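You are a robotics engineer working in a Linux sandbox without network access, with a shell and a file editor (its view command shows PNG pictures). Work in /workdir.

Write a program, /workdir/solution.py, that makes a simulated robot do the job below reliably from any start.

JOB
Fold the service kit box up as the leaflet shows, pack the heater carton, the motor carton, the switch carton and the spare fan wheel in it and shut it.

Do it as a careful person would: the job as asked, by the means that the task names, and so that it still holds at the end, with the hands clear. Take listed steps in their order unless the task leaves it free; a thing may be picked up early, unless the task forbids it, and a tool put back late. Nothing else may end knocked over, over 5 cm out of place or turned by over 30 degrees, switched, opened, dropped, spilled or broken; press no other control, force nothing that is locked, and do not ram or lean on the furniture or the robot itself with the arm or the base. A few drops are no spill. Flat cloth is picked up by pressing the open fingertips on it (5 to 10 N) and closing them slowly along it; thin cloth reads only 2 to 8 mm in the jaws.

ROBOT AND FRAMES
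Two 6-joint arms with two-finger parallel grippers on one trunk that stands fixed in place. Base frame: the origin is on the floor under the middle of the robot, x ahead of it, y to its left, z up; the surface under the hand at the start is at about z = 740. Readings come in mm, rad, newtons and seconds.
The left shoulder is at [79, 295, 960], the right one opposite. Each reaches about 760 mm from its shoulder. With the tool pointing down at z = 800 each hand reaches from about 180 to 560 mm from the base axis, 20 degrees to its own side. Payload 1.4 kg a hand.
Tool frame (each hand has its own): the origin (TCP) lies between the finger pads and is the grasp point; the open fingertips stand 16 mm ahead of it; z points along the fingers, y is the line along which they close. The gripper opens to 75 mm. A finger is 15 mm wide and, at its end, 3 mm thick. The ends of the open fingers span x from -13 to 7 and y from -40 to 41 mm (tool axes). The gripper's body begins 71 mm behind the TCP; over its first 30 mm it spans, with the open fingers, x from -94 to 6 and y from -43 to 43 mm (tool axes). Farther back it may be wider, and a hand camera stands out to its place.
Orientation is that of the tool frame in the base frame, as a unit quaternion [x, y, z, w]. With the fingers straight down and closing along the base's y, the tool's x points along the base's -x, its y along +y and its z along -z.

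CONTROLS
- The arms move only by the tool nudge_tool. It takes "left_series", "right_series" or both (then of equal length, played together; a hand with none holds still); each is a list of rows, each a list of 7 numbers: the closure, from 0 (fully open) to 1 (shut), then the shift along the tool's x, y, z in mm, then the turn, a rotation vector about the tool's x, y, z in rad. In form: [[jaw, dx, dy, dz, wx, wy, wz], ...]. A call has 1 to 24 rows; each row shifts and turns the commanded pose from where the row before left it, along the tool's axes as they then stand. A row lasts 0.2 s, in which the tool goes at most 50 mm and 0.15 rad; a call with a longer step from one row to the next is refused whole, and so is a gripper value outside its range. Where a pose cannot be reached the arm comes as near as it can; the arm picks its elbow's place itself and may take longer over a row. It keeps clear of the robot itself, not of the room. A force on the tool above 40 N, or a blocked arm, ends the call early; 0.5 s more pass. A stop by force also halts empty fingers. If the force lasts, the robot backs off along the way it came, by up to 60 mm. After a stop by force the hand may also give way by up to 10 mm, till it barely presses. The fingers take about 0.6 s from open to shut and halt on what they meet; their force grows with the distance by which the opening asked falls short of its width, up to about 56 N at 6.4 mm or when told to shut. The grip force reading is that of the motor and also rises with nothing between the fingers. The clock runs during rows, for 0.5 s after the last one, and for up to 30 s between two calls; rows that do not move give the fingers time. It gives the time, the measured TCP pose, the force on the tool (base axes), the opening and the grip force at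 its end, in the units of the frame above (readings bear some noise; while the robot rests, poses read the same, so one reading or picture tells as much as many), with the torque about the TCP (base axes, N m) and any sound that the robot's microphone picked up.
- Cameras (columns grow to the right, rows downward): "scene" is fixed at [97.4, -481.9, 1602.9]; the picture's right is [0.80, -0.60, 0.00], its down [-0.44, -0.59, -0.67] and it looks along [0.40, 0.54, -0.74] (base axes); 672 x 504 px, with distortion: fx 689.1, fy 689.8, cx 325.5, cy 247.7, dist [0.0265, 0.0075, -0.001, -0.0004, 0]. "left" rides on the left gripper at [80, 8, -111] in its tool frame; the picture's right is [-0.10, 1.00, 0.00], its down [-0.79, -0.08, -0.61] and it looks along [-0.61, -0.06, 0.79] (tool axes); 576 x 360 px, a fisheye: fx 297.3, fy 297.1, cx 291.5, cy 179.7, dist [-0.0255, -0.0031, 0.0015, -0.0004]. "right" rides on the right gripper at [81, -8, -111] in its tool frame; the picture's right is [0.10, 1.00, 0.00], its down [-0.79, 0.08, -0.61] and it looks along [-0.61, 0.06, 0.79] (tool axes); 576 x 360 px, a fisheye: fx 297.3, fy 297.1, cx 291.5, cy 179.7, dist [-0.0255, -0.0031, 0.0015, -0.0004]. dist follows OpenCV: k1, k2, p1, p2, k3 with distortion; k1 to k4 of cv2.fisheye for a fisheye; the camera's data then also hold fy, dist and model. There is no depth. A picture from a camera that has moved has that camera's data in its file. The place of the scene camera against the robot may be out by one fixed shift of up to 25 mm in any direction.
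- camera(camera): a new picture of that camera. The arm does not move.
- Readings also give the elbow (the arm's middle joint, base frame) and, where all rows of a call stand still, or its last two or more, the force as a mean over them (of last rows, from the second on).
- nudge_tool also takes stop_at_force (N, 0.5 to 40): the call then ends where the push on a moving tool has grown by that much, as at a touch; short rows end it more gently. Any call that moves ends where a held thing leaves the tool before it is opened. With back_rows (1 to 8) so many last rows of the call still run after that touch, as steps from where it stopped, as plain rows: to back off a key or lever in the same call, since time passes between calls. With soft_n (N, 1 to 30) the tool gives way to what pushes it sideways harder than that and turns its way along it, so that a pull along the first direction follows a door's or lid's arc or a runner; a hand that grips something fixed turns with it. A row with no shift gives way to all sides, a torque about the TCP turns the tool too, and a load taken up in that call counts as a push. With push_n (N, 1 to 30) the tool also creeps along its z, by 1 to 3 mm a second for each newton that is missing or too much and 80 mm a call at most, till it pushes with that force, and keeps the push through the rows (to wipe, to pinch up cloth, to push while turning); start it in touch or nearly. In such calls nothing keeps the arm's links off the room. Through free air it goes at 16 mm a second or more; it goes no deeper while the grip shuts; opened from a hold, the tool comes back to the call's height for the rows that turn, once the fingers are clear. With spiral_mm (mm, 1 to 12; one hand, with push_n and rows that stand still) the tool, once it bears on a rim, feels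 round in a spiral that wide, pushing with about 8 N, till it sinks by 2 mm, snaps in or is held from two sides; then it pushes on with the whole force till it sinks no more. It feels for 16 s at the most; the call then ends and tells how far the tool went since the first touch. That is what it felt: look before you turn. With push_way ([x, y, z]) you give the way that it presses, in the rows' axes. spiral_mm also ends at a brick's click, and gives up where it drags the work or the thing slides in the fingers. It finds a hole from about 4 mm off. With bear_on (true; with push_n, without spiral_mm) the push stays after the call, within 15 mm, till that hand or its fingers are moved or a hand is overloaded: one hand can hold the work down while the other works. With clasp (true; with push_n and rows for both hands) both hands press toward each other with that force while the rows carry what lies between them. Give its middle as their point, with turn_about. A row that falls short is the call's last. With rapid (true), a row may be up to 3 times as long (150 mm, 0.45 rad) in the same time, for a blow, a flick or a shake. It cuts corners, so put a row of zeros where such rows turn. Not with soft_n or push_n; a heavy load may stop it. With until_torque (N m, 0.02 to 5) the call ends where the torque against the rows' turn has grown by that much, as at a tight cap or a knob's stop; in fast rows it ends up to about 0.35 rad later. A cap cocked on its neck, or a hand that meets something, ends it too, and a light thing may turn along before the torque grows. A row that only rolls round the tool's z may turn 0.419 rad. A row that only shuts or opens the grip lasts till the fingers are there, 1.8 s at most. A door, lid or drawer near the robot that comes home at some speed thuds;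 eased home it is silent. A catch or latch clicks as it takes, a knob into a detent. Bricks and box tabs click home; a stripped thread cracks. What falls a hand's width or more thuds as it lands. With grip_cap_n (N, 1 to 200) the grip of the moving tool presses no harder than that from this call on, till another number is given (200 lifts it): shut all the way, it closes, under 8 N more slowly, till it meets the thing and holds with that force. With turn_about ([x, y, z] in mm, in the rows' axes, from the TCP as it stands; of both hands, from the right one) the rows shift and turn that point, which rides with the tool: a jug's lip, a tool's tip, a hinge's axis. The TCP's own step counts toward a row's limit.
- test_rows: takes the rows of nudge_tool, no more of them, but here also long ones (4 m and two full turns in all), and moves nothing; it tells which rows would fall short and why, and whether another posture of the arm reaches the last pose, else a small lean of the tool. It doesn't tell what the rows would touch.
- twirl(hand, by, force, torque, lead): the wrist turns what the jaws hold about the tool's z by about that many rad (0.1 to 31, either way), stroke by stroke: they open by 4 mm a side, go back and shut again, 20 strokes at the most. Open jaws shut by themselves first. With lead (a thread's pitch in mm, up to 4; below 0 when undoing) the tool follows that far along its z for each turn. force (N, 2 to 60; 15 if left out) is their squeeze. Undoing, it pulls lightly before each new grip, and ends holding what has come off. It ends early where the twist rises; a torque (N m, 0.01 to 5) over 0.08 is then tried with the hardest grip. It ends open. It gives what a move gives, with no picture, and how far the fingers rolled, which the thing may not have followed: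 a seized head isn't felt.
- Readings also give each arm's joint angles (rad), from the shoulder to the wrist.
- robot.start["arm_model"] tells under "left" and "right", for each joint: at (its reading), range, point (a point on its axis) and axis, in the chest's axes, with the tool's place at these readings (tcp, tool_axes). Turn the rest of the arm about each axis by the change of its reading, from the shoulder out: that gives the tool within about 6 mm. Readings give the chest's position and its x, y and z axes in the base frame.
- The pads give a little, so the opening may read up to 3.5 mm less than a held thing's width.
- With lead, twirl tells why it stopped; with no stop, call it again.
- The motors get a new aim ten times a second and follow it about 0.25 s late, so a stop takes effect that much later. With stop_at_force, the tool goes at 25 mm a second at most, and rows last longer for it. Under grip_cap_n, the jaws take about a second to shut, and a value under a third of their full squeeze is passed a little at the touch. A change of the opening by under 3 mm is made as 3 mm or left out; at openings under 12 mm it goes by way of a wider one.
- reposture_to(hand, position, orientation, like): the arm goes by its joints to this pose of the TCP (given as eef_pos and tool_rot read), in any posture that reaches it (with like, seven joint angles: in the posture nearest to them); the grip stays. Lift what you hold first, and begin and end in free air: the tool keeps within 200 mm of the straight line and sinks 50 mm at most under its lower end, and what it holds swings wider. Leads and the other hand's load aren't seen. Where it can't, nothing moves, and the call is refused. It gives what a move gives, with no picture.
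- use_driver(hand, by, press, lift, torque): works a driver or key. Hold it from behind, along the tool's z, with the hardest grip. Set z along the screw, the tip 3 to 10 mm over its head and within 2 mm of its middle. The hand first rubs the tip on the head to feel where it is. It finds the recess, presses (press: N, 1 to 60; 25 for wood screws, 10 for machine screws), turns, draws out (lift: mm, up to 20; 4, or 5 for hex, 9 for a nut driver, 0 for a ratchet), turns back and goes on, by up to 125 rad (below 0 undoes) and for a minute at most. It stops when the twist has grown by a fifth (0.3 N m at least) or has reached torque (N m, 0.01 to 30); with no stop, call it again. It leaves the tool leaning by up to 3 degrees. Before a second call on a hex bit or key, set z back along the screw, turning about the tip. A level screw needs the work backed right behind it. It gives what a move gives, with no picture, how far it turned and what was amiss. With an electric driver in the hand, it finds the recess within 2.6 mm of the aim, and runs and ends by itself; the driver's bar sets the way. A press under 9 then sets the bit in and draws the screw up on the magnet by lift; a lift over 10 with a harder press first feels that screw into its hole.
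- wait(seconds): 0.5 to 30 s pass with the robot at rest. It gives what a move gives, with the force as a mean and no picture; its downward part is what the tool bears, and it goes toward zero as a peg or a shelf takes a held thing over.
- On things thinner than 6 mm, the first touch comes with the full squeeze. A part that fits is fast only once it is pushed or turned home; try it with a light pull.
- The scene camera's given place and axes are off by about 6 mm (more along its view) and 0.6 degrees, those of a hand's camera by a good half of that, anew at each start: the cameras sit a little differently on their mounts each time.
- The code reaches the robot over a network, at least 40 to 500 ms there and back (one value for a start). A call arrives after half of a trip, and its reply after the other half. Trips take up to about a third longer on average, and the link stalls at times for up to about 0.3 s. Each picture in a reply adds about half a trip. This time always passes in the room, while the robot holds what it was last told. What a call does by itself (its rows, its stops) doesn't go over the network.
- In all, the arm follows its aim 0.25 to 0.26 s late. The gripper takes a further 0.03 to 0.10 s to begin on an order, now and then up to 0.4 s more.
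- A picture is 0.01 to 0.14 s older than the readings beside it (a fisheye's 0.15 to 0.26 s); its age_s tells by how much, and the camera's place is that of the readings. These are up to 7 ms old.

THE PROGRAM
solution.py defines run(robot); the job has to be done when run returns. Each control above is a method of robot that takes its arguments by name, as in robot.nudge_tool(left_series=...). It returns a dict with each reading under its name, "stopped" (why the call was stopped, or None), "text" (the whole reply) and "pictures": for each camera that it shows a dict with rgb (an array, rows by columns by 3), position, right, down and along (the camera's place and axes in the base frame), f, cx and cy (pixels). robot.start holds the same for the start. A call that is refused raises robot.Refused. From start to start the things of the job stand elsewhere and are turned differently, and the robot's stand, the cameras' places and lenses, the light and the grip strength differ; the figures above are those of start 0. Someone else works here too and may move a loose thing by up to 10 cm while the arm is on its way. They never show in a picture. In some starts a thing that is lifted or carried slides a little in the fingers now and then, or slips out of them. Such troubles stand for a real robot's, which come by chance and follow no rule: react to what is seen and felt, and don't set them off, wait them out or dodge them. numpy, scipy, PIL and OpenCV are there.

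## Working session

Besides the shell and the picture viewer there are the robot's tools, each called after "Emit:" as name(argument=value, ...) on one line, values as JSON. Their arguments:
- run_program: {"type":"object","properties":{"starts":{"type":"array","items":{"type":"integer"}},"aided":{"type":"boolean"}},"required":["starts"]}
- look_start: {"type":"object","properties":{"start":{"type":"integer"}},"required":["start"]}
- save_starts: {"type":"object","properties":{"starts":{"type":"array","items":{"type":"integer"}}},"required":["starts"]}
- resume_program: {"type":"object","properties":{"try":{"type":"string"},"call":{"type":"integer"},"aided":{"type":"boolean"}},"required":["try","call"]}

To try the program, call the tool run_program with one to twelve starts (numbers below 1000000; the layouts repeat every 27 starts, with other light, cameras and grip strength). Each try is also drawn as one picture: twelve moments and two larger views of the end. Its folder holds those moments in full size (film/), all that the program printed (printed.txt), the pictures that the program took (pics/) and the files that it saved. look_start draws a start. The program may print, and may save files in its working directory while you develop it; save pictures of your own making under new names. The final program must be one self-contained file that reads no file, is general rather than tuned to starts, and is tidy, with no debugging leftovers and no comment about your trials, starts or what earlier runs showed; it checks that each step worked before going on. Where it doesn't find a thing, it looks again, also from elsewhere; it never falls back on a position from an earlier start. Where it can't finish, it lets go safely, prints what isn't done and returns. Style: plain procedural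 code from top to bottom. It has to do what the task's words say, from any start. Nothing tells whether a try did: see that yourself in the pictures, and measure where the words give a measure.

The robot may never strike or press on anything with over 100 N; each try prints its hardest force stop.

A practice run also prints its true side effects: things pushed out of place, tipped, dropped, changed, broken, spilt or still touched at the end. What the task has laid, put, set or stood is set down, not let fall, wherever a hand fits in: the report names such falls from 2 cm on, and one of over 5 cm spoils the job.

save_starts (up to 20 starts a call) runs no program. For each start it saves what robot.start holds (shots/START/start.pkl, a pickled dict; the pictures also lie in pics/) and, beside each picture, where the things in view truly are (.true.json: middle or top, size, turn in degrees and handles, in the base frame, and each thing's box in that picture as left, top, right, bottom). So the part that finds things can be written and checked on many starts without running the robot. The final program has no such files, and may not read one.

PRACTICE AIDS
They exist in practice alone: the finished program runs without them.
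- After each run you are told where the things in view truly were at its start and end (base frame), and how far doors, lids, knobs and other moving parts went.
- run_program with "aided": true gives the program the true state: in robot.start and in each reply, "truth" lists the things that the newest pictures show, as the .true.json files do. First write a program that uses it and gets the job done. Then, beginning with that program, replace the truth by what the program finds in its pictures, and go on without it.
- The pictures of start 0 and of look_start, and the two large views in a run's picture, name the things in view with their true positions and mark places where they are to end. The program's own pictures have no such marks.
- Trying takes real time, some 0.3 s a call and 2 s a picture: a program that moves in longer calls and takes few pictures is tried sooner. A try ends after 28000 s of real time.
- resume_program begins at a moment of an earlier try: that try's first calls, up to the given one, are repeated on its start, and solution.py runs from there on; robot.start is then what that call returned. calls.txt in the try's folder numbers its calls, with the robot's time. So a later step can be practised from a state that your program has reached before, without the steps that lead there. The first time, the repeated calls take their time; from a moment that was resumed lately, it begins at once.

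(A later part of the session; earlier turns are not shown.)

View /workdir/v/s.png

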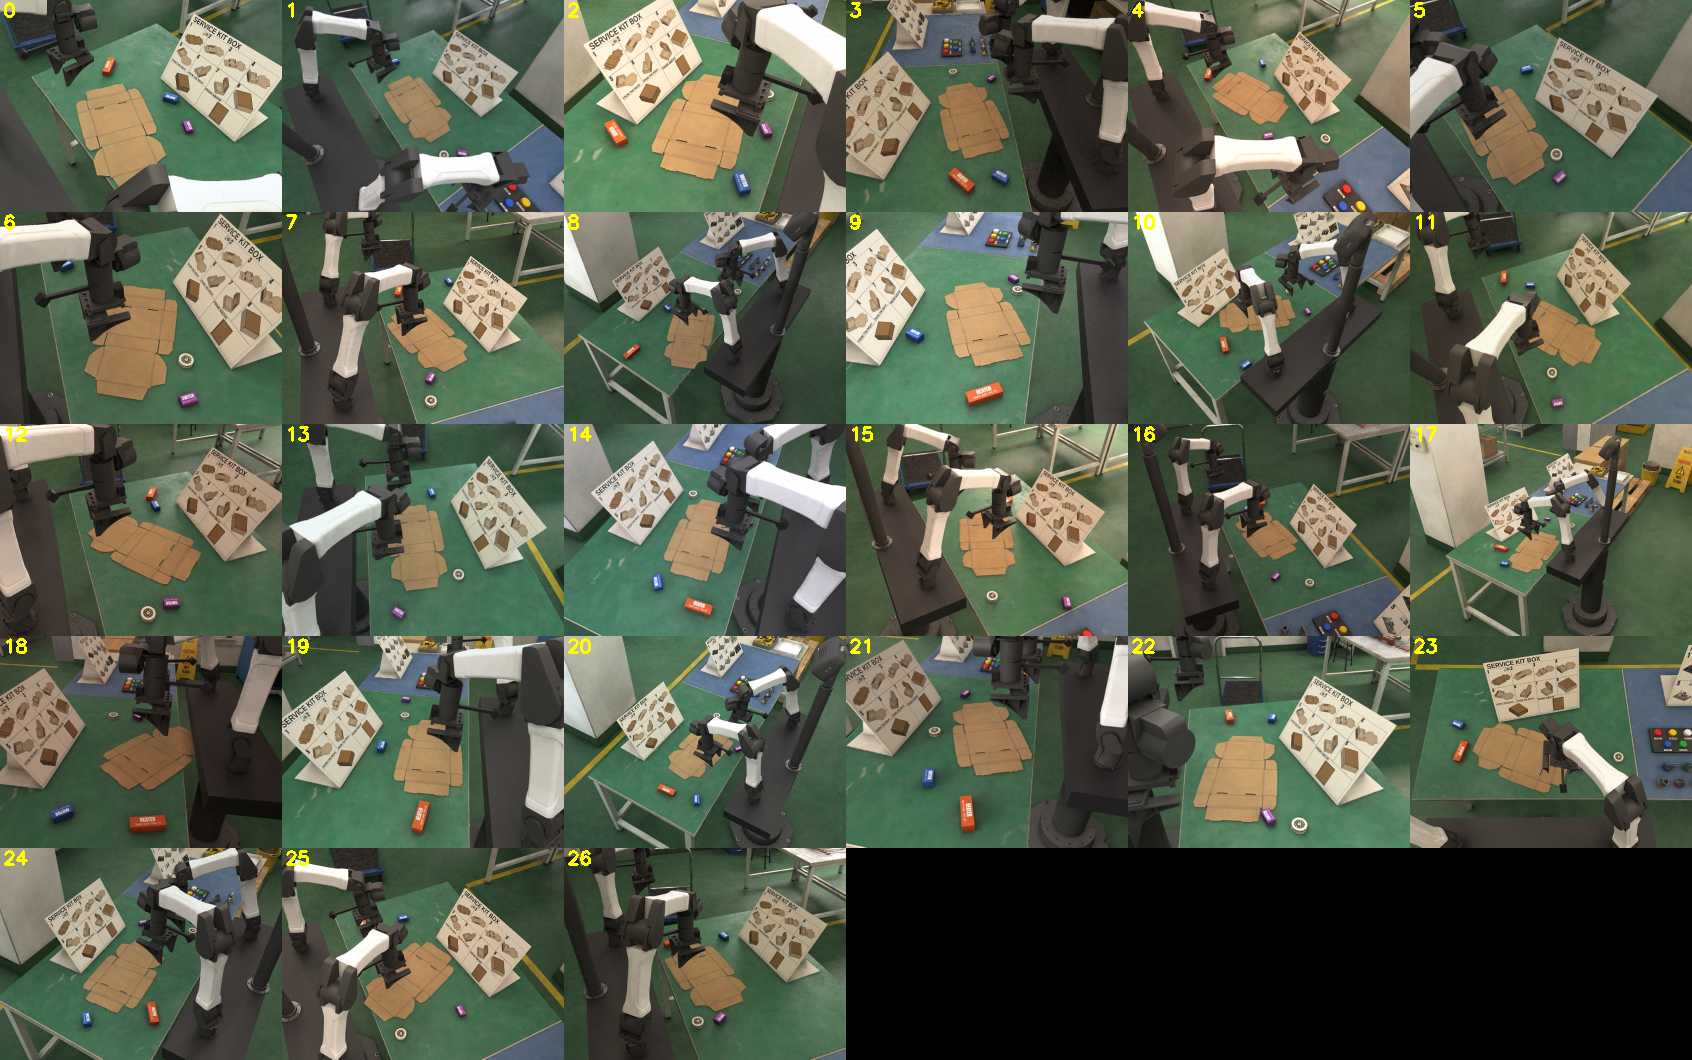

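```bash
cd /workdir; cat dev/cam.py dev/vis0.py; python3 - <<'P'
import cv2,glob,numpy as np
a=sorted(glob.glob('runs/081*/pics/*right.png')); b=sorted(glob.glob('runs/039*/pics/*[tf]t.png')); c=sorted(glob.glob('runs/032*/pics/*[hf]t.png')); print(len(a),len(b),len(c))
L=[a[3],a[12],c[3],c[-1],'shots/5/pics/000_left.png',sorted(glob.glob('runs/040*/pics/*[hf]t.png'))[4]]
I=[cv2.imread(f) for f in L]; cv2.imwrite('v/s.png',np.vstack([np.hstack(I[:3]),np.hstack(I[3:])]))
P
```

```text
import numpy as np, cv2, json, pickle
def load(path):
    c=json.load(open(path[:-4]+'.json')); c['rgb']=cv2.imread(path)[:,:,::-1].copy()
    for k in ('position','right','down','along','dist'): c[k]=np.array(c[k],float)
    return c
def cam_R(c):
    R=np.array([c['right'],c['down'],c['along']],float).T
    u,_,v=np.linalg.svd(R); return u@v
def lens(c,q):
    d=c['dist']
    if c['model']=='fisheye':
        r=np.hypot(q[...,0],q[...,1])+1e-9; t=np.arctan2(r,q[...,2]); t2=t*t
        s=t*(1+t2*(d[0]+t2*(d[1]+t2*(d[2]+t2*d[3]))))/r
        x,y=q[...,0]*s,q[...,1]*s
    else:
        z=np.maximum(q[...,2],1e-3); a,b=q[...,0]/z,q[...,1]/z; r2=a*a+b*b
        k=1+r2*(d[0]+r2*(d[1]+r2*d[4]))
        x=a*k+2*d[2]*a*b+d[3]*(r2+2*a*a); y=b*k+d[2]*(r2+2*b*b)+2*d[3]*a*b
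    return np.stack([c['cx']+c['f']*x,c['cy']+c['fy']*y],-1)
def project(c,P): return lens(c,(np.asarray(P,float)-c['position'])@cam_R(c))
def rays_cam(c,uv):
    uv=np.asarray(uv,float).reshape(-1,1,2); K=np.array([[c['f'],0,c['cx']],[0,c['fy'],c['cy']],[0,0,1]])
    if c['model']=='fisheye':
        x=(uv[:,0,0]-c['cx'])/c['f']; y=(uv[:,0,1]-c['cy'])/c['fy']; td=np.hypot(x,y)+1e-9; t=td.copy(); d=c['dist']
        for _ in range(8):
            t2=t*t; t=td/(1+t2*(d[0]+t2*(d[1]+t2*(d[2]+t2*d[3]))))
        return np.stack([x/td*np.sin(t),y/td*np.sin(t),np.cos(t)],-1)
    n=cv2.undistortPoints(uv,K,c['dist'])[:,0]; q=np.c_[n,np.ones(len(n))]; return q/np.linalg.norm(q,axis=1)[:,None]
def on_plane(c,uv,z):
    d=rays_cam(c,uv)@cam_R(c).T; return c['position']+d*((z-c['position'][2])/d[:,2])[:,None]
def rectify(c,o,yaw,xr,yr,s=3,z=743):
    X,Y=np.meshgrid(np.arange(xr[0],xr[1],1/s),np.arange(yr[1],yr[0],-1/s))
    a=np.radians(yaw); P=np.stack([o[0]+np.cos(a)*X-np.sin(a)*Y,o[1]+np.sin(a)*X+np.cos(a)*Y,X*0+z],-1)
    uv=project(c,P).astype(np.float32)
    return cv2.remap(c['rgb'],uv[...,0],uv[...,1],cv2.INTER_CUBIC)
def save(p,im): cv2.imwrite(p,np.ascontiguousarray(im[:,:,::-1]))
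from scipy.ndimage import map_coordinates, gaussian_filter
MOUNT={'left':(np.array([[-0.0974,0.9952,0.0003],[-0.787,-0.0769,-0.6121],[-0.6092,-0.0598,0.7907]]).T,np.array([80.3,7.9,-110.6])),
 'right':(np.array([[0.0975,0.9952,0.0004],[-0.7867,0.0773,-0.6125],[-0.6096,0.0595,0.7905]]).T,np.array([80.5,-7.8,-111.6]))}
def finger_model():
    Z=np.array([15.,14,12,10,8,6,4,2,0,-3,-6,-10,-14,-18,-22,-26,-30,-35,-40,-45])
    T=np.array([2.4,2.6,3.0,3.3,3.7,4.0,4.4,4.7,5.1,5.6,6.2,6.9,8.4,10.1,11.8,13.4,15.1,17.2,19.3,21.3])
    T=(37.5+T)*(1+2.8/(148+(Z-16)*.79))-37.5
    ZF=np.array([10.,6,2,-2,-6,-10,-15,-20,-25,-30,-35,-40]); XF=np.array([-13.6,-16.9,-20.2,-22.7,-25.2,-27.7,-30.7,-34.0,-37.0,-40.1,-44.6,-48.1])+2.5
    P=[];Tn=[];N=[]
    for sg in (1,-1):
        for i,z in enumerate(Z): P.append([5,sg*(37.5+T[i]),z]); Tn.append([0,sg*np.gradient(T,Z)[i],1]); N.append([0,sg,0])
        for i,z in enumerate(ZF): P.append([XF[i],sg*37.5,z]); Tn.append([np.gradient(XF,ZF)[i],0,1]); N.append([-1,0,0])
        for k in (1.4,1.7,2.): P.append([5,sg*(37.5+k),16]); Tn.append([0,1,0]); N.append([0,0,1])
    return np.array(P),np.array(Tn),np.array(N)
def calibrate(h,c):
    R0,p0=MOUNT[h]; R0=Ro.from_matrix(R0).as_matrix()
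    P,Tn,N=finger_model(); im=c['rgb'].astype(np.float32); g=gaussian_filter(np.log(im.max(2)+10),0.6); lin=gaussian_filter(im.max(2),.5)
    f=lambda x,X:lens(c,(X-p0-x[3:])@(Ro.from_rotvec(x[:3]).as_matrix()@R0))
    def normals(x):
        u=f(x,P); t=f(x,P+Tn*.1)-u; n=np.c_[t[:,1],-t[:,0]]; n/=np.linalg.norm(n,axis=1)[:,None]; n*=np.sign(((f(x,P+N*.1)-u)*n).sum(1))[:,None]; return u,n
    best=-1e9; n=normals(np.zeros(6))[1]
    for a in np.arange(-12,12.1,1.5):
      for b in np.arange(-12,12.1,1.5):
        for d in (-6,0,6):
            y=np.r_[0,0,0,R0@[a,b,d]]; u=lens(c,(P-p0-y[3:])@R0); S=lambda q:map_coordinates(g,q.T[::-1],order=1)
            sc=np.clip(S(u+2.5*n)-S(u-2*n),-.5,.5).sum()
            if sc>best: best,x=sc,y
    for rg in (6,3,2):
        u,n=normals(x); s=np.arange(-rg,rg+.01,.1); smp=lambda d:map_coordinates(lin,[(u[:,1,None]+n[:,1,None]*(s+d)),(u[:,0,None]+n[:,0,None]*(s+d))],order=1)
        sc=smp(.75)-smp(-.75); k=sc.argmax(1); good=(sc.max(1)>12)&(k>0)&(k<len(s)-1); tg=u+n*s[k][:,None]
        for it in range(4):
            r=((f(x,P)-tg)*n).sum(1); J=np.array([(((f(x+e,P)-tg)*n).sum(1)-r)/e.sum() for e in np.diag([1e-4]*3+[1e-2]*3)]).T
            w=good/(1+(r/(rg/4))**2)/.4**2; L=np.diag([1/.005**2]*3+[1/3.**2]*3)
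            x=x-np.linalg.solve(J.T@(J*w[:,None])+L,J.T@(w*r)+L@x)
    return Ro.from_rotvec(x[:3]).as_matrix()@R0,p0+x[3:],(good&(abs(r)<1)).mean()
def outline(step=4,skip=()):
    P=[];N=[]
    polys=[np.array(v[3],np.float32) for v in PANELS.values()]
    for name,poly in list(zip(PANELS,polys))+[('slot',np.array(s,np.float32)) for s in SLOTS]:
        if name in skip: continue
        for a,b in zip(poly,np.roll(poly,-1,0)):
            L=np.linalg.norm(b-a)
            if L<8: continue
            n=np.array([b[1]-a[1],a[0]-b[0]])/L
            for t in (np.arange(int(L/step))+0.5)/int(L/step):
                p=a+(b-a)*t
                if name!='slot' and any(cv2.pointPolygonTest(q,tuple(map(float,p+n*d)),False)>=0 for q in polys for d in (1,4)): continue
                P.append([*p,3]);N.append([*n,0])
    return np.array(P,float),np.array(N,float)
def flatfit(c,Rc,pc,PN,ranges=(25,12,6,3,3)):
    P0,N=PN
    im=c['rgb'].astype(np.float32); g=gaussian_filter(im[...,0],0.6); ok=gaussian_filter(im[...,0]-im[...,2]*1.15,1)
    for rg in ranges:
        P=P0.copy(); P[((pc-P)*N).sum(1)>0,2]=1.5
        f=lambda R,p,X:lens(c,(X-p)@R)
        u=f(Rc,pc,P); t=f(Rc,pc,P+np.cross(N,[0,0,1]))-u; n=np.c_[t[:,1],-t[:,0]]; n/=np.linalg.norm(n,axis=1)[:,None]; n*=np.sign(((f(Rc,pc,P+N)-u)*n).sum(1))[:,None]
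        s=np.arange(-rg,rg+.01,.25); smp=lambda I,d:map_coordinates(I,[(u[:,1,None]+n[:,1,None]*(s+d)),(u[:,0,None]+n[:,0,None]*(s+d))],order=1,cval=0)
        sc=(smp(g,-.75)-smp(g,.75))*(smp(ok,-2.5)>20)*(smp(g,2.5)>0)
        k=sc.argmax(1); d=s[k]; good=(sc.max(1)>20)&(k>0)&(k<len(s)-1)&(smp(im[...,1]-im[...,0],4)[np.arange(len(k)),k]>10)
        tg=u+n*d[:,None]
        for it in range(5):
            r=((f(Rc,pc,P)-tg)*n).sum(1); J=[]
            for j in range(6):
                e=np.zeros(6); e[j]=1e-3 if j<3 else 1e-1
                J.append((((f(Ro.from_rotvec(e[:3]).as_matrix()@Rc,pc+e[3:],P)-tg)*n).sum(1)-r)/e[j])
            J=np.array(J).T; w=good/(1+(r/(rg/4))**2)
            x=-np.linalg.solve(J.T@(J*w[:,None])+np.diag([100]*3+[.01]*3),J.T@(w*r)); Rc=Ro.from_rotvec(x[:3]).as_matrix()@Rc; pc=pc+x[3:]
    return Rc,pc,good,r
KP=np.array([80,80,80,10,10,10.])
22 28 32
```

View /workdir/v/s.png

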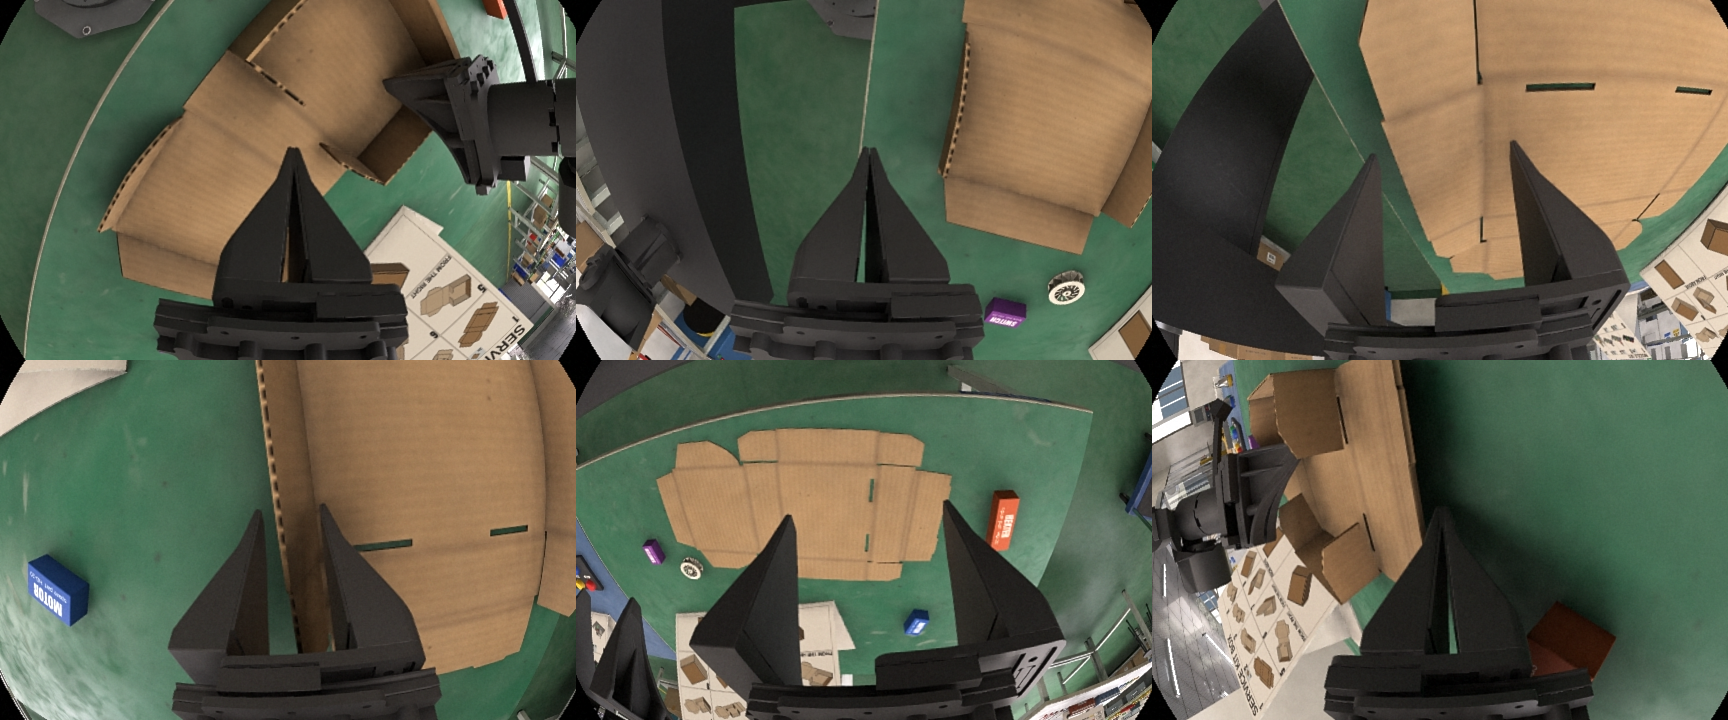

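```bash
cd /workdir; ls; ls dev; wc -l dev/*.py; ls runs | tail -5; cat dev/mk.sh
```

```text
dev
pics
runs
shots
solution.py
start0
v
box.py
cam.py
crop.py
e1.py
e2.py
e_probe.py
e_scoop1.py
geo.py
kin.py
lg.sh
lib.py
mk.sh
mot.py
off.py
ops.py
p2.py
p3.py
p4.py
p5.py
p6.py
plan.py
sheet.py
sph.pkl
t1.py
t10.py
t2.py
t3.py
t4.py
t5.py
t6.py
t7.py
t8.py
t9.py
vis0.py
   19 dev/box.py
   36 dev/cam.py
    7 dev/crop.py
   11 dev/e1.py
    9 dev/e2.py
   17 dev/e_probe.py
   20 dev/e_scoop1.py
   66 dev/geo.py
   38 dev/kin.py
  166 dev/lib.py
   83 dev/mot.py
    9 dev/off.py
  403 dev/ops.py
   33 dev/p2.py
    8 dev/p3.py
   28 dev/p4.py
   38 dev/p5.py
    5 dev/p6.py
   57 dev/plan.py
   18 dev/sheet.py
   49 dev/t1.py
    6 dev/t10.py
   17 dev/t2.py
   51 dev/t3.py
   19 dev/t4.py
   11 dev/t5.py
   12 dev/t6.py
    6 dev/t7.py
   44 dev/t8.py
    9 dev/t9.py
   69 dev/vis0.py
 1364 total
085_start5
086_start5
087_start5
088_start5
089_start5
#!/bin/bash
# mk.sh exp.py [RUN state]  : builds solution.py; with RUN and state name embeds that state for resume_program
cd /workdir; cat dev/kin.py dev/cam.py dev/box.py dev/vis0.py dev/lib.py dev/geo.py dev/ops.py > solution.py
if [ -n "$2" ]; then python3 - $2 $3 >> solution.py <<'P'
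import sys,glob,pickle
d=glob.glob(f'runs/{int(sys.argv[1]):03d}_*')[0]; b=open(f'{d}/state_{sys.argv[2]}.pkl','rb').read(); print('STATE=',repr(b)); print(d[5:],'call',pickle.loads(b)['n'],file=sys.stderr)
P
else echo "STATE=None" >> solution.py; fi
cat $1 >> solution.py; python3 -c "import ast;ast.parse(open('solution.py').read())"
```

```bash
cd /workdir; cat dev/kin.py dev/box.py dev/lib.py
```

```text
import numpy as np
from scipy.spatial.transform import Rotation as Ro
SIDE={'left':1,'right':-1}
LO=np.array([-2.58,-1.536,0.035,-1.536,-1.536,-2.059]); HI=np.array([2.58,2.059,3.054,1.536,1.536,2.059])
def unit(v):
    v=np.asarray(v,float); return v/np.linalg.norm(v)
def ik(hand,p,R):
    """joint angles (left-arm signs), reach reserve, and joint places"""
    base=np.array([60.,300.*SIDE[hand],960.])
    w=p-166.2*R[:,2]-44.4*R[:,0]-base
    yaw=np.arctan2(w[1],w[0]); e=np.array([np.cos(yaw),np.sin(yaw),0]); a=np.array([-e[1],e[0],0]); up=np.array([0,0,1.])
    z=R[:,2]; j5=np.arcsin(np.clip(z@a,-1,1)); s=np.arctan2(z@e,z[2])%(2*np.pi)
    d=np.sin(s)*e+np.cos(s)*up
    x0=np.cross(a,d)
    j6=np.arctan2(R[:,0]@np.cross(z,x0),R[:,0]@x0)
    k=w-74*d-20*e; r,h=k@e,k[2]; L=np.hypot(r,h)
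    c=np.clip((L*L-264**2-252.3**2)/(2*264*252.3),-1,1); b=np.arccos(c)
    j2=np.arctan2(r,h)-np.arctan2(252.3*np.sin(b),264+252.3*c); j3=b+0.2402
    q=np.array([-yaw,j2,j3,s-j2-j3,j5,-j6])
    sh=base+20*e
    return q,516.3-L,[sh,sh+264*(np.sin(j2)*e+np.cos(j2)*up),base+w-74*d,base+w]
def margin(hand,p,R):
    q,res,_=ik(hand,p,R)
    return min(np.min(q-LO),np.min(HI-q),res/100)
def frame(z,x):
    z=unit(z); x=np.asarray(x,float); x=unit(x-z*(x@z)); return np.array([x,np.cross(z,x),z]).T
def rot(axis,deg): return Ro.from_rotvec(unit(axis)*np.radians(deg)).as_matrix()
def fk(hand,q):
    """tool pose, and the axes and points of the joints"""
    base=np.array([60.,300.*SIDE[hand],960.]); up=np.array([0,0,1.])
    e=np.array([np.cos(q[0]),-np.sin(q[0]),0]); a=np.array([-e[1],e[0],0])
    dr=lambda t:np.sin(t)*e+np.cos(t)*up
    p2=base+20*e; p3=p2+264*dr(q[1]); p4=p3+252.3*dr(q[1]+q[2]-0.2402); d=dr(q[1]+q[2]+q[3]); w=p4+74*d
    x0=np.cross(a,d); z=d*np.cos(q[4])+a*np.sin(q[4]); x=x0*np.cos(q[5])-np.cross(z,x0)*np.sin(q[5])
    R=np.array([x,np.cross(z,x),z]).T
    return w+166.2*z+44.4*x,R,np.array([-up,a,a,a,-x0,-z]),np.array([base,p2,p3,p4,w,w])
def jac(hand,q,p):
    _,_,ax,pt=fk(hand,q); return np.vstack([np.cross(ax,(p-pt)/1000).T,ax.T])
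import numpy as np, cv2
from scipy.spatial.transform import Rotation as Ro
TH=3.0
def mirror(half): return half+[(-x,y) for x,y in half[::-1]]
# name: (parent, hinge point, hinge axis, outline in the flat blank)
PANELS={'floor':(None,None,None,mirror([(86.5,-69),(86.5,69)])),
 'front':('floor',(0,-69),(-1,0),mirror([(86.5,-118),(86.5,-69)])),
 'top':('front',(0,-118),(-1,0),mirror([(82.5,-125),(82.5,-118)])),
 'inner':('top',(0,-125),(-1,0),mirror([(30,-170),(31.5,-173),(62.5,-173),(64,-170),(80,-170),(82,-125)])),
 'back':('floor',(0,69),(1,0),mirror([(85.5,69),(85.5,118)])),
 'lid':('back',(0,118),(1,0),mirror([(82,118),(82,246)])),
 'flap':('lid',(0,246),(1,0),mirror([(77,246),(65.5,286)]))}
for s,n in ((1,'R'),(-1,'L')):
    m=lambda pts:[(s*x,y) for x,y in pts][::s]
    PANELS['side'+n]=('floor',(s*86.5,0),(0,-s),m([(86.5,-65.5),(135,-65.5),(135,65.5),(86.5,65.5)]))
    PANELS['fear'+n]=('side'+n,(0,-65.5),(-1,0),m([(88.5,-124),(123,-124),(133.5,-103),(133.5,-65.5),(88.5,-65.5)]))
    PANELS['bear'+n]=('side'+n,(0,65.5),(1,0),m([(88.5,65.5),(133.5,65.5),(133.5,101),(123,121),(88.5,121)]))
    PANELS['wing'+n]=('lid',(s*82,0),(0,-s),m([(82,124),(91,127),(101,135),(112,150),(122,169),(122,224),(82,239)]))
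SLOTS=[[(s*x,y) for x,y in [(29,-62.5),(29,-58),(65,-58),(65,-62.5)]][::s] for s in (1,-1)]
import json, os, re
from scipy.optimize import least_squares
class S: pass
HANDS=('left','right'); UP=np.array([0,0,1.]); EX=np.array([1.,0,0]); EY=np.array([0,1.,0]); TABLE=740.
def log(*a): print(*a,file=S.log); S.log.flush()
def keep(r):
    if r.get('truth') is not None: S.truth={t['name'].replace('service kit box ',''):t for t in r['truth']}
def read(h): return np.array(S.r[h+'_eef_pos'],float),Ro.from_quat(S.r[h+'_tool_rot']).as_matrix()
def true_of(h,q,cal):
    p,R=fk(h,q+cal[:6])[:2]; return p+cal[6:],R
def now(h): return true_of(h,ik(h,*read(h))[0],S.cal[h])
def joints(h,p,R): return ik(h,p-S.cal[h][6:],R)[0]-S.cal[h][:6]
def opening(h): return S.r[h+'_opening']
def short(n): return ''.join(w[0] for w in n.split())+(n[-2] if n.endswith('wall') else '')
def status(tag):
    b=S.truth.get('service kit box',{})
    ang=' '.join(f"{short(n)}={t['now']:.0f}" for n,t in S.truth.items() if 'now' in t and abs(t['now'])>0.6 and abs(t['now']-S.shown.get(n,0))>.6)
    S.shown.update({n:t['now'] for n,t in S.truth.items() if 'now' in t and abs(t['now']-S.shown.get(n,0))>.6})
    o,B=S.box
    hs=' '.join(f"{h[0]}:{np.round(B.T@(now(h)[0]+16*now(h)[1][:,2]-o)).astype(int).tolist()} e{np.round(B.T@(now(h)[0]-S.want[h][0])).astype(int).tolist()} F{np.round(B.T@S.r[h+'_force']).astype(int).tolist()} o{opening(h):.0f} g{S.r[h+'_finger_force']:.0f}" for h in S.show).replace(', ',',')
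    bx=f"{' '.join(str(int(x)) for x in b.get('centre',[]))} y{b.get('yaw',0):.0f} t{b.get('tilt')}"
    ex=[l for l in S.r['text'].split('\n') if not l.startswith(('time_s','left_','right_','chest','left joints allow','right joints allow','stopped in row','stops so far'))]
    log(f"#{S.n} {tag} {hs} | {bx if bx!=S.bx else ''} {ang}"+(f" STOP {S.r['stopped'][:160]}" if S.r['stopped'] else '')+''.join('\n      >> '+l for l in ex)); S.bx=bx
def call(name,**kw):
    r=getattr(S.robot,name)(**kw); S.n+=1; keep(r)
    if name not in('camera','test_rows'): S.r=r
    return r
def way(p,R,w=None,F=None,at=None): return (np.array(p,float),R,w,F,at)
def inbox(p,R,w=None,F=None,at=None):
    o,B=S.box; return way(o+B@p,B@R,w,None if F is None else B@F,None if at is None else o+B@at)
def command(h,t):
    p,R,w,F,at=t; q=joints(h,p,R)
    if F is not None:
        at=p+16*R[:,2] if at is None else at
        q=q+jac(h,q+S.cal[h][:6],at-S.cal[h][6:]).T@np.r_[F[:3],F[3:] if len(F)>3 else (0,0,0)]/KP
    return fk(h,q)[:2]
def move(tag='',step=25,turn=0.12,again=2,**kw):
    ways={h:kw.pop(h) for h in HANDS if h in kw}
    ways={h:([w] if isinstance(w,tuple) else w) for h,w in ways.items()}
    m=max(len(w) for w in ways.values()); rows={h:[] for h in ways}; poses={h:[] for h in ways}
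    cur={h:(*S.cmd[h],S.jaw[h]) for h in ways}
    for i in range(m):
        seg={}; n=1
        for h,w in ways.items():
            t=w[min(i,len(w)-1)]; p,R,j=cur[h]; S.want[h]=t
            t=(*command(h,t),j if t[2] is None else float(np.clip(1-t[2]/75,0,1)))
            v=Ro.from_matrix(R.T@t[1]).as_rotvec(); seg[h]=(t,v)
            n=max(n,int(np.ceil(np.linalg.norm(t[0]-p)/step-1e-6)),int(np.ceil(np.linalg.norm(v)/turn-1e-6)))
        for h,(t,v) in seg.items():
            p,R,j=cur[h]; Rk=R
            for k in range(1,n+1):
                rows[h].append([float(x) for x in (np.clip(j+(t[2]-j)*k/n,0,1),*(Rk.T@(t[0]-p)/n),*(v/n))]); Rk=R@Ro.from_rotvec(v*k/n).as_matrix()
                poses[h].append((p+(t[0]-p)*k/n,Rk))
            cur[h]=t
    for h in ways:
        mg=min(margin(h,*q) for q in poses[h])
        if mg<0.02: log('   MARGIN',tag,h,round(mg,2),np.round(ik(h,*min(poses[h],key=lambda q:margin(h,*q)))[0],2))
    N=len(next(iter(rows.values())))
    for a in range(0,N,24):
        r=call('nudge_tool',**{h+'_series':rows[h][a:a+24] for h in ways},**kw)
        for h in ways:
            e=min(a+24,N)-1; S.cmd[h]=poses[h][e]; S.jaw[h]=rows[h][e][0]
        if r['stopped'] or 'out of reach' in r['text']:
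            status(tag)
            if not r['stopped']:
                k=a+int(re.search(r'row (\d+)',r['text'][r['text'].index('out of reach'):])[1])-1
                for h in ways: S.cmd[h]=poses[h][k]; S.want[h]=way(*now(h)); S.dirty.add(h)
                return
            if not again: dump(); raise RuntimeError('stopped')
            for h in HANDS: S.cmd[h]=read(h)
            S.dirty=set(HANDS)
            return move(tag+'+',step,turn,again-1,**{h:[S.want[h]]*2 for h in HANDS},**kw)
    status(tag)
def resync(h):
    if h in S.dirty:
        S.dirty.discard(h); p,R=S.cmd[h]; call('reposture_to',hand=h,position=p.tolist(),orientation=Ro.from_matrix(R).as_quat().tolist()); status('resync')
def swing(tag,step=40,**ways):
    out={}
    for h in ways: resync(h)
    for h,t in ways.items():
        q0=joints(h,*S.want[h][:2]); q1=joints(h,*t[:2]); out[h]=[way(*true_of(h,q0+(q1-q0)*k/6,S.cal[h]),t[2]) for k in range(1,7)]
    move(tag,step=step,turn=.145,**out)
    for h in ways:
        if tag=='home': S.dirty.add(h); resync(h)
def wait(s=0.5,tag='wait'): call('wait',seconds=s); status(tag)
def pic(c): return call('camera',camera=c)['pictures'][c]
KEEP=('cal','mount','cmd','jaw','want','box','ang','n','shown','F','K','items','dirty','tipped')
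def dump(name=None):
    pickle.dump({k:getattr(S,k,None) for k in KEEP},open(f'state_{name or S.n}.pkl','wb')); log('   DUMP',name,S.n)
def begin(robot,state=None):
    S.robot=robot; S.r=robot.start; S.log=open('log.txt','w'); S.n=0; S.truth={}; S.show=HANDS; S.shown={}; S.dirty=set(); S.tipped=False; S.bx=''; keep(S.r)
    if state:
        for k,v in pickle.loads(state).items(): setattr(S,k,v)
        S.dirty=S.dirty or set()
        return
    S.cal={h:np.zeros(9) for h in HANDS}; S.cmd={h:read(h) for h in HANDS}; S.jaw={h:0. for h in HANDS}; S.want={h:way(*read(h)) for h in HANDS}; S.mount={}; S.ang={}
    for h in HANDS:
        R,p,q=calibrate(h,robot.start['pictures'][h]); S.mount[h]=(R,p); log(h,np.round(p-MOUNT[h][1],1),round(q,2))
    b=S.truth['service kit box']; S.box=(np.array([*b['centre'][:2],TABLE]),rot(UP,b['yaw']))
def look(h,skip=(),ranges=(25,12,6,3,3)):
    c=pic(h); o,B=S.box; Rm,pm=S.mount[h]; p,R=now(h)
    Rc,pc,good,r=flatfit(c,B.T@R@Rm,B.T@(p+R@pm-o),outline(skip=skip),ranges)
    Rb=Rc@Rm.T; pb=pc-Rb@pm; B=R@Rb.T; S.box=(p-B@pb,B); w=opening(h)/2
    log('   look',h[0],good.sum(),round(np.median(abs(r[good])),2),'tips',*[np.round(pb+Rb@[0,s*w,16],1).tolist() for s in (1,-1)],'box',np.round(S.box[0],1),np.round(np.degrees(B[:2,2]),1),round(np.degrees(np.arctan2(B[1,0],B[0,0])),1))
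    return pb,Rb
def home(h,w=75): return way([300,330*SIDE[h],930],frame(-UP,-EX),w)
def pointing(h,p,lean,side=0,roll=0):
    rad=unit([p[0]-60,p[1]-300*SIDE[h],0]); return frame(-UP+rad*np.tan(np.radians(lean))+np.cross(UP,rad)*np.tan(np.radians(side)),rot(UP,roll)@-rad)
def calibrate_arms():
    seen=[]; o0,B0=S.box
    swing('home',left=home('left'),right=home('right'))
    for h in HANDS:
        S.show=(h,); mid=o0+B0@[0,55,0]
        for lean,side,roll,z in ((10,0,0,150),(30,25,-60,100),(5,-25,60,100),(35,-10,20,70)):
            p=mid+[0,50*SIDE[h],z]; R=pointing(h,p,lean,side*SIDE[h],roll*SIDE[h])
            while margin(h,p,R)<.15: p=p-unit([p[0]-60,p[1]-300*SIDE[h],0])*10
            swing('cal',**{h:way(p,R)}); seen.append((h,ik(h,*read(h))[0],*look(h)))
        swing('home',**{h:home(h)})
    def res(x):
        o=o0+[x[0],x[1],0]; B=Ro.from_rotvec(UP*x[2]).as_matrix()@B0; r=[x[3:]/np.tile([.02,.02,.02,.05,.05,.05,12,12,5],2)]
        for h,q,pb,Rb in seen:
            p,R=true_of(h,q,x[3:].reshape(2,9)[HANDS.index(h)]); r+=[(o+B@pb-p)/1.,Ro.from_matrix(B@Rb@R.T).as_rotvec()/.005]
        for h,cal in zip(HANDS,x[3:].reshape(2,9)):
            p,R=home(h)[:2]; r.append((true_of(h,ik(h,p,R)[0],cal)[0]-p)/5)
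        return np.concatenate(r)
    s=least_squares(res,np.zeros(21),x_scale='jac'); x=s.x
    S.cal=dict(zip(HANDS,x[3:].reshape(2,9))); S.box=(o0+[x[0],x[1],0],Ro.from_rotvec(UP*x[2]).as_matrix()@B0)
    for h in HANDS: S.want[h]=way(*true_of(h,ik(h,*S.cmd[h])[0],S.cal[h])); log(h,np.round(np.degrees(S.cal[h][:6]),1),np.round(S.cal[h][6:],1))
    log('cal rms',round(np.sqrt(np.mean(s.fun[18:]**2)),2),np.round(x[:3],2))
def tip(p,R,w=None,F=None): return way(np.asarray(p,float)-16*R[:,2],R,w,F)
def tip_now(h): p,R=now(h); return p+16*R[:,2]
def drag(o1,yaw1):
    o,B=S.box; yaw0=np.degrees(np.arctan2(B[1,0],B[0,0])); d=(yaw1-yaw0+180)%360-180
    spots={S.F:np.array([0,-45,3.]),S.K:np.array([0,165,3.])}; S.show=HANDS
    def spot(h,t,z=0):
        p=o+(o1-o)*t+rot(UP,yaw0+d*t+1e-9)@spots[h]; p[2]=TABLE+3+z; return p
    at=lambda h,p,P=0,shift=0:tip(p+shift,pointing(h,p,25),0,-UP*P)
    swing('over',**{h:at(h,spot(h,0,70)) for h in HANDS}); move('down',**{h:at(h,spot(h,0,14)) for h in HANDS})
    move('press',step=4,**{h:[at(h,spot(h,0,0)),at(h,spot(h,0,0),5)] for h in HANDS})
    for h in HANDS: spots[h]=rot(UP,-yaw0+1e-9)@(tip_now(h)-o)
    n=int(max(np.linalg.norm(o1-o),abs(d)*2)/20)+1
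    move('drag',step=8,**{h:[at(h,spot(h,k/n),5) for k in range(1,n+1)] for h in HANDS}); shift={h:np.zeros(3) for h in HANDS}
    for i in range(4):
        e={h:(spot(h,1)-tip_now(h))*[1,1,0] for h in HANDS}
        if max(map(np.linalg.norm,e.values()))<4: break
        for h in HANDS: shift[h]+=e[h]
        move('more',step=6,**{h:at(h,spot(h,1),5,shift[h]) for h in HANDS})
    move('lift',step=8,**{h:[at(h,tip_now(h),5),at(h,tip_now(h)),at(h,tip_now(h)+UP*15)] for h in HANDS})
    move('up',**{h:at(h,tip_now(h)+UP*70) for h in HANDS})
    S.box=(o1,rot(UP,yaw1))
def hinge(name):
    _,pt,ax,poly=PANELS[name]; ax=np.array([*ax,0.]); out=np.cross(UP,ax)
    return np.array([*pt,1.5]),ax,out,max(np.array([[*q,0] for q in poly])@out)-np.array([*pt,0])@out-3*(name=="inner")

def passable(*jobs):
    """jobs: (hand, ways), done one after the other"""
    rows={h:[] for h in HANDS}; cur=dict(S.cmd)
    for h,ways in jobs:
        q0=joints(h,*S.want[h][:2]); q1=joints(h,*ways[0][:2])
        for p,R in [command(h,way(*true_of(h,q0+(q1-q0)*k,S.cal[h]))) for k in (.33,.66)]+[command(h,t) for t in ways]:
            rows[h].append([.5,*map(float,cur[h][1].T@(p-cur[h][0])),*map(float,Ro.from_matrix(cur[h][1].T@R).as_rotvec())]); rows[other(h)].append([.5]+[0.]*6); cur[h]=(p,R)
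    text=call('test_rows',**{h+'_series':rows[h] for h in HANDS})['text']
    if 'fall short' in text: log('     no:',text[:150])
    return 'fall short' not in text
def choose(options):
    return next((o for o in options[:12] if passable(o[1:3])),options[0])
```

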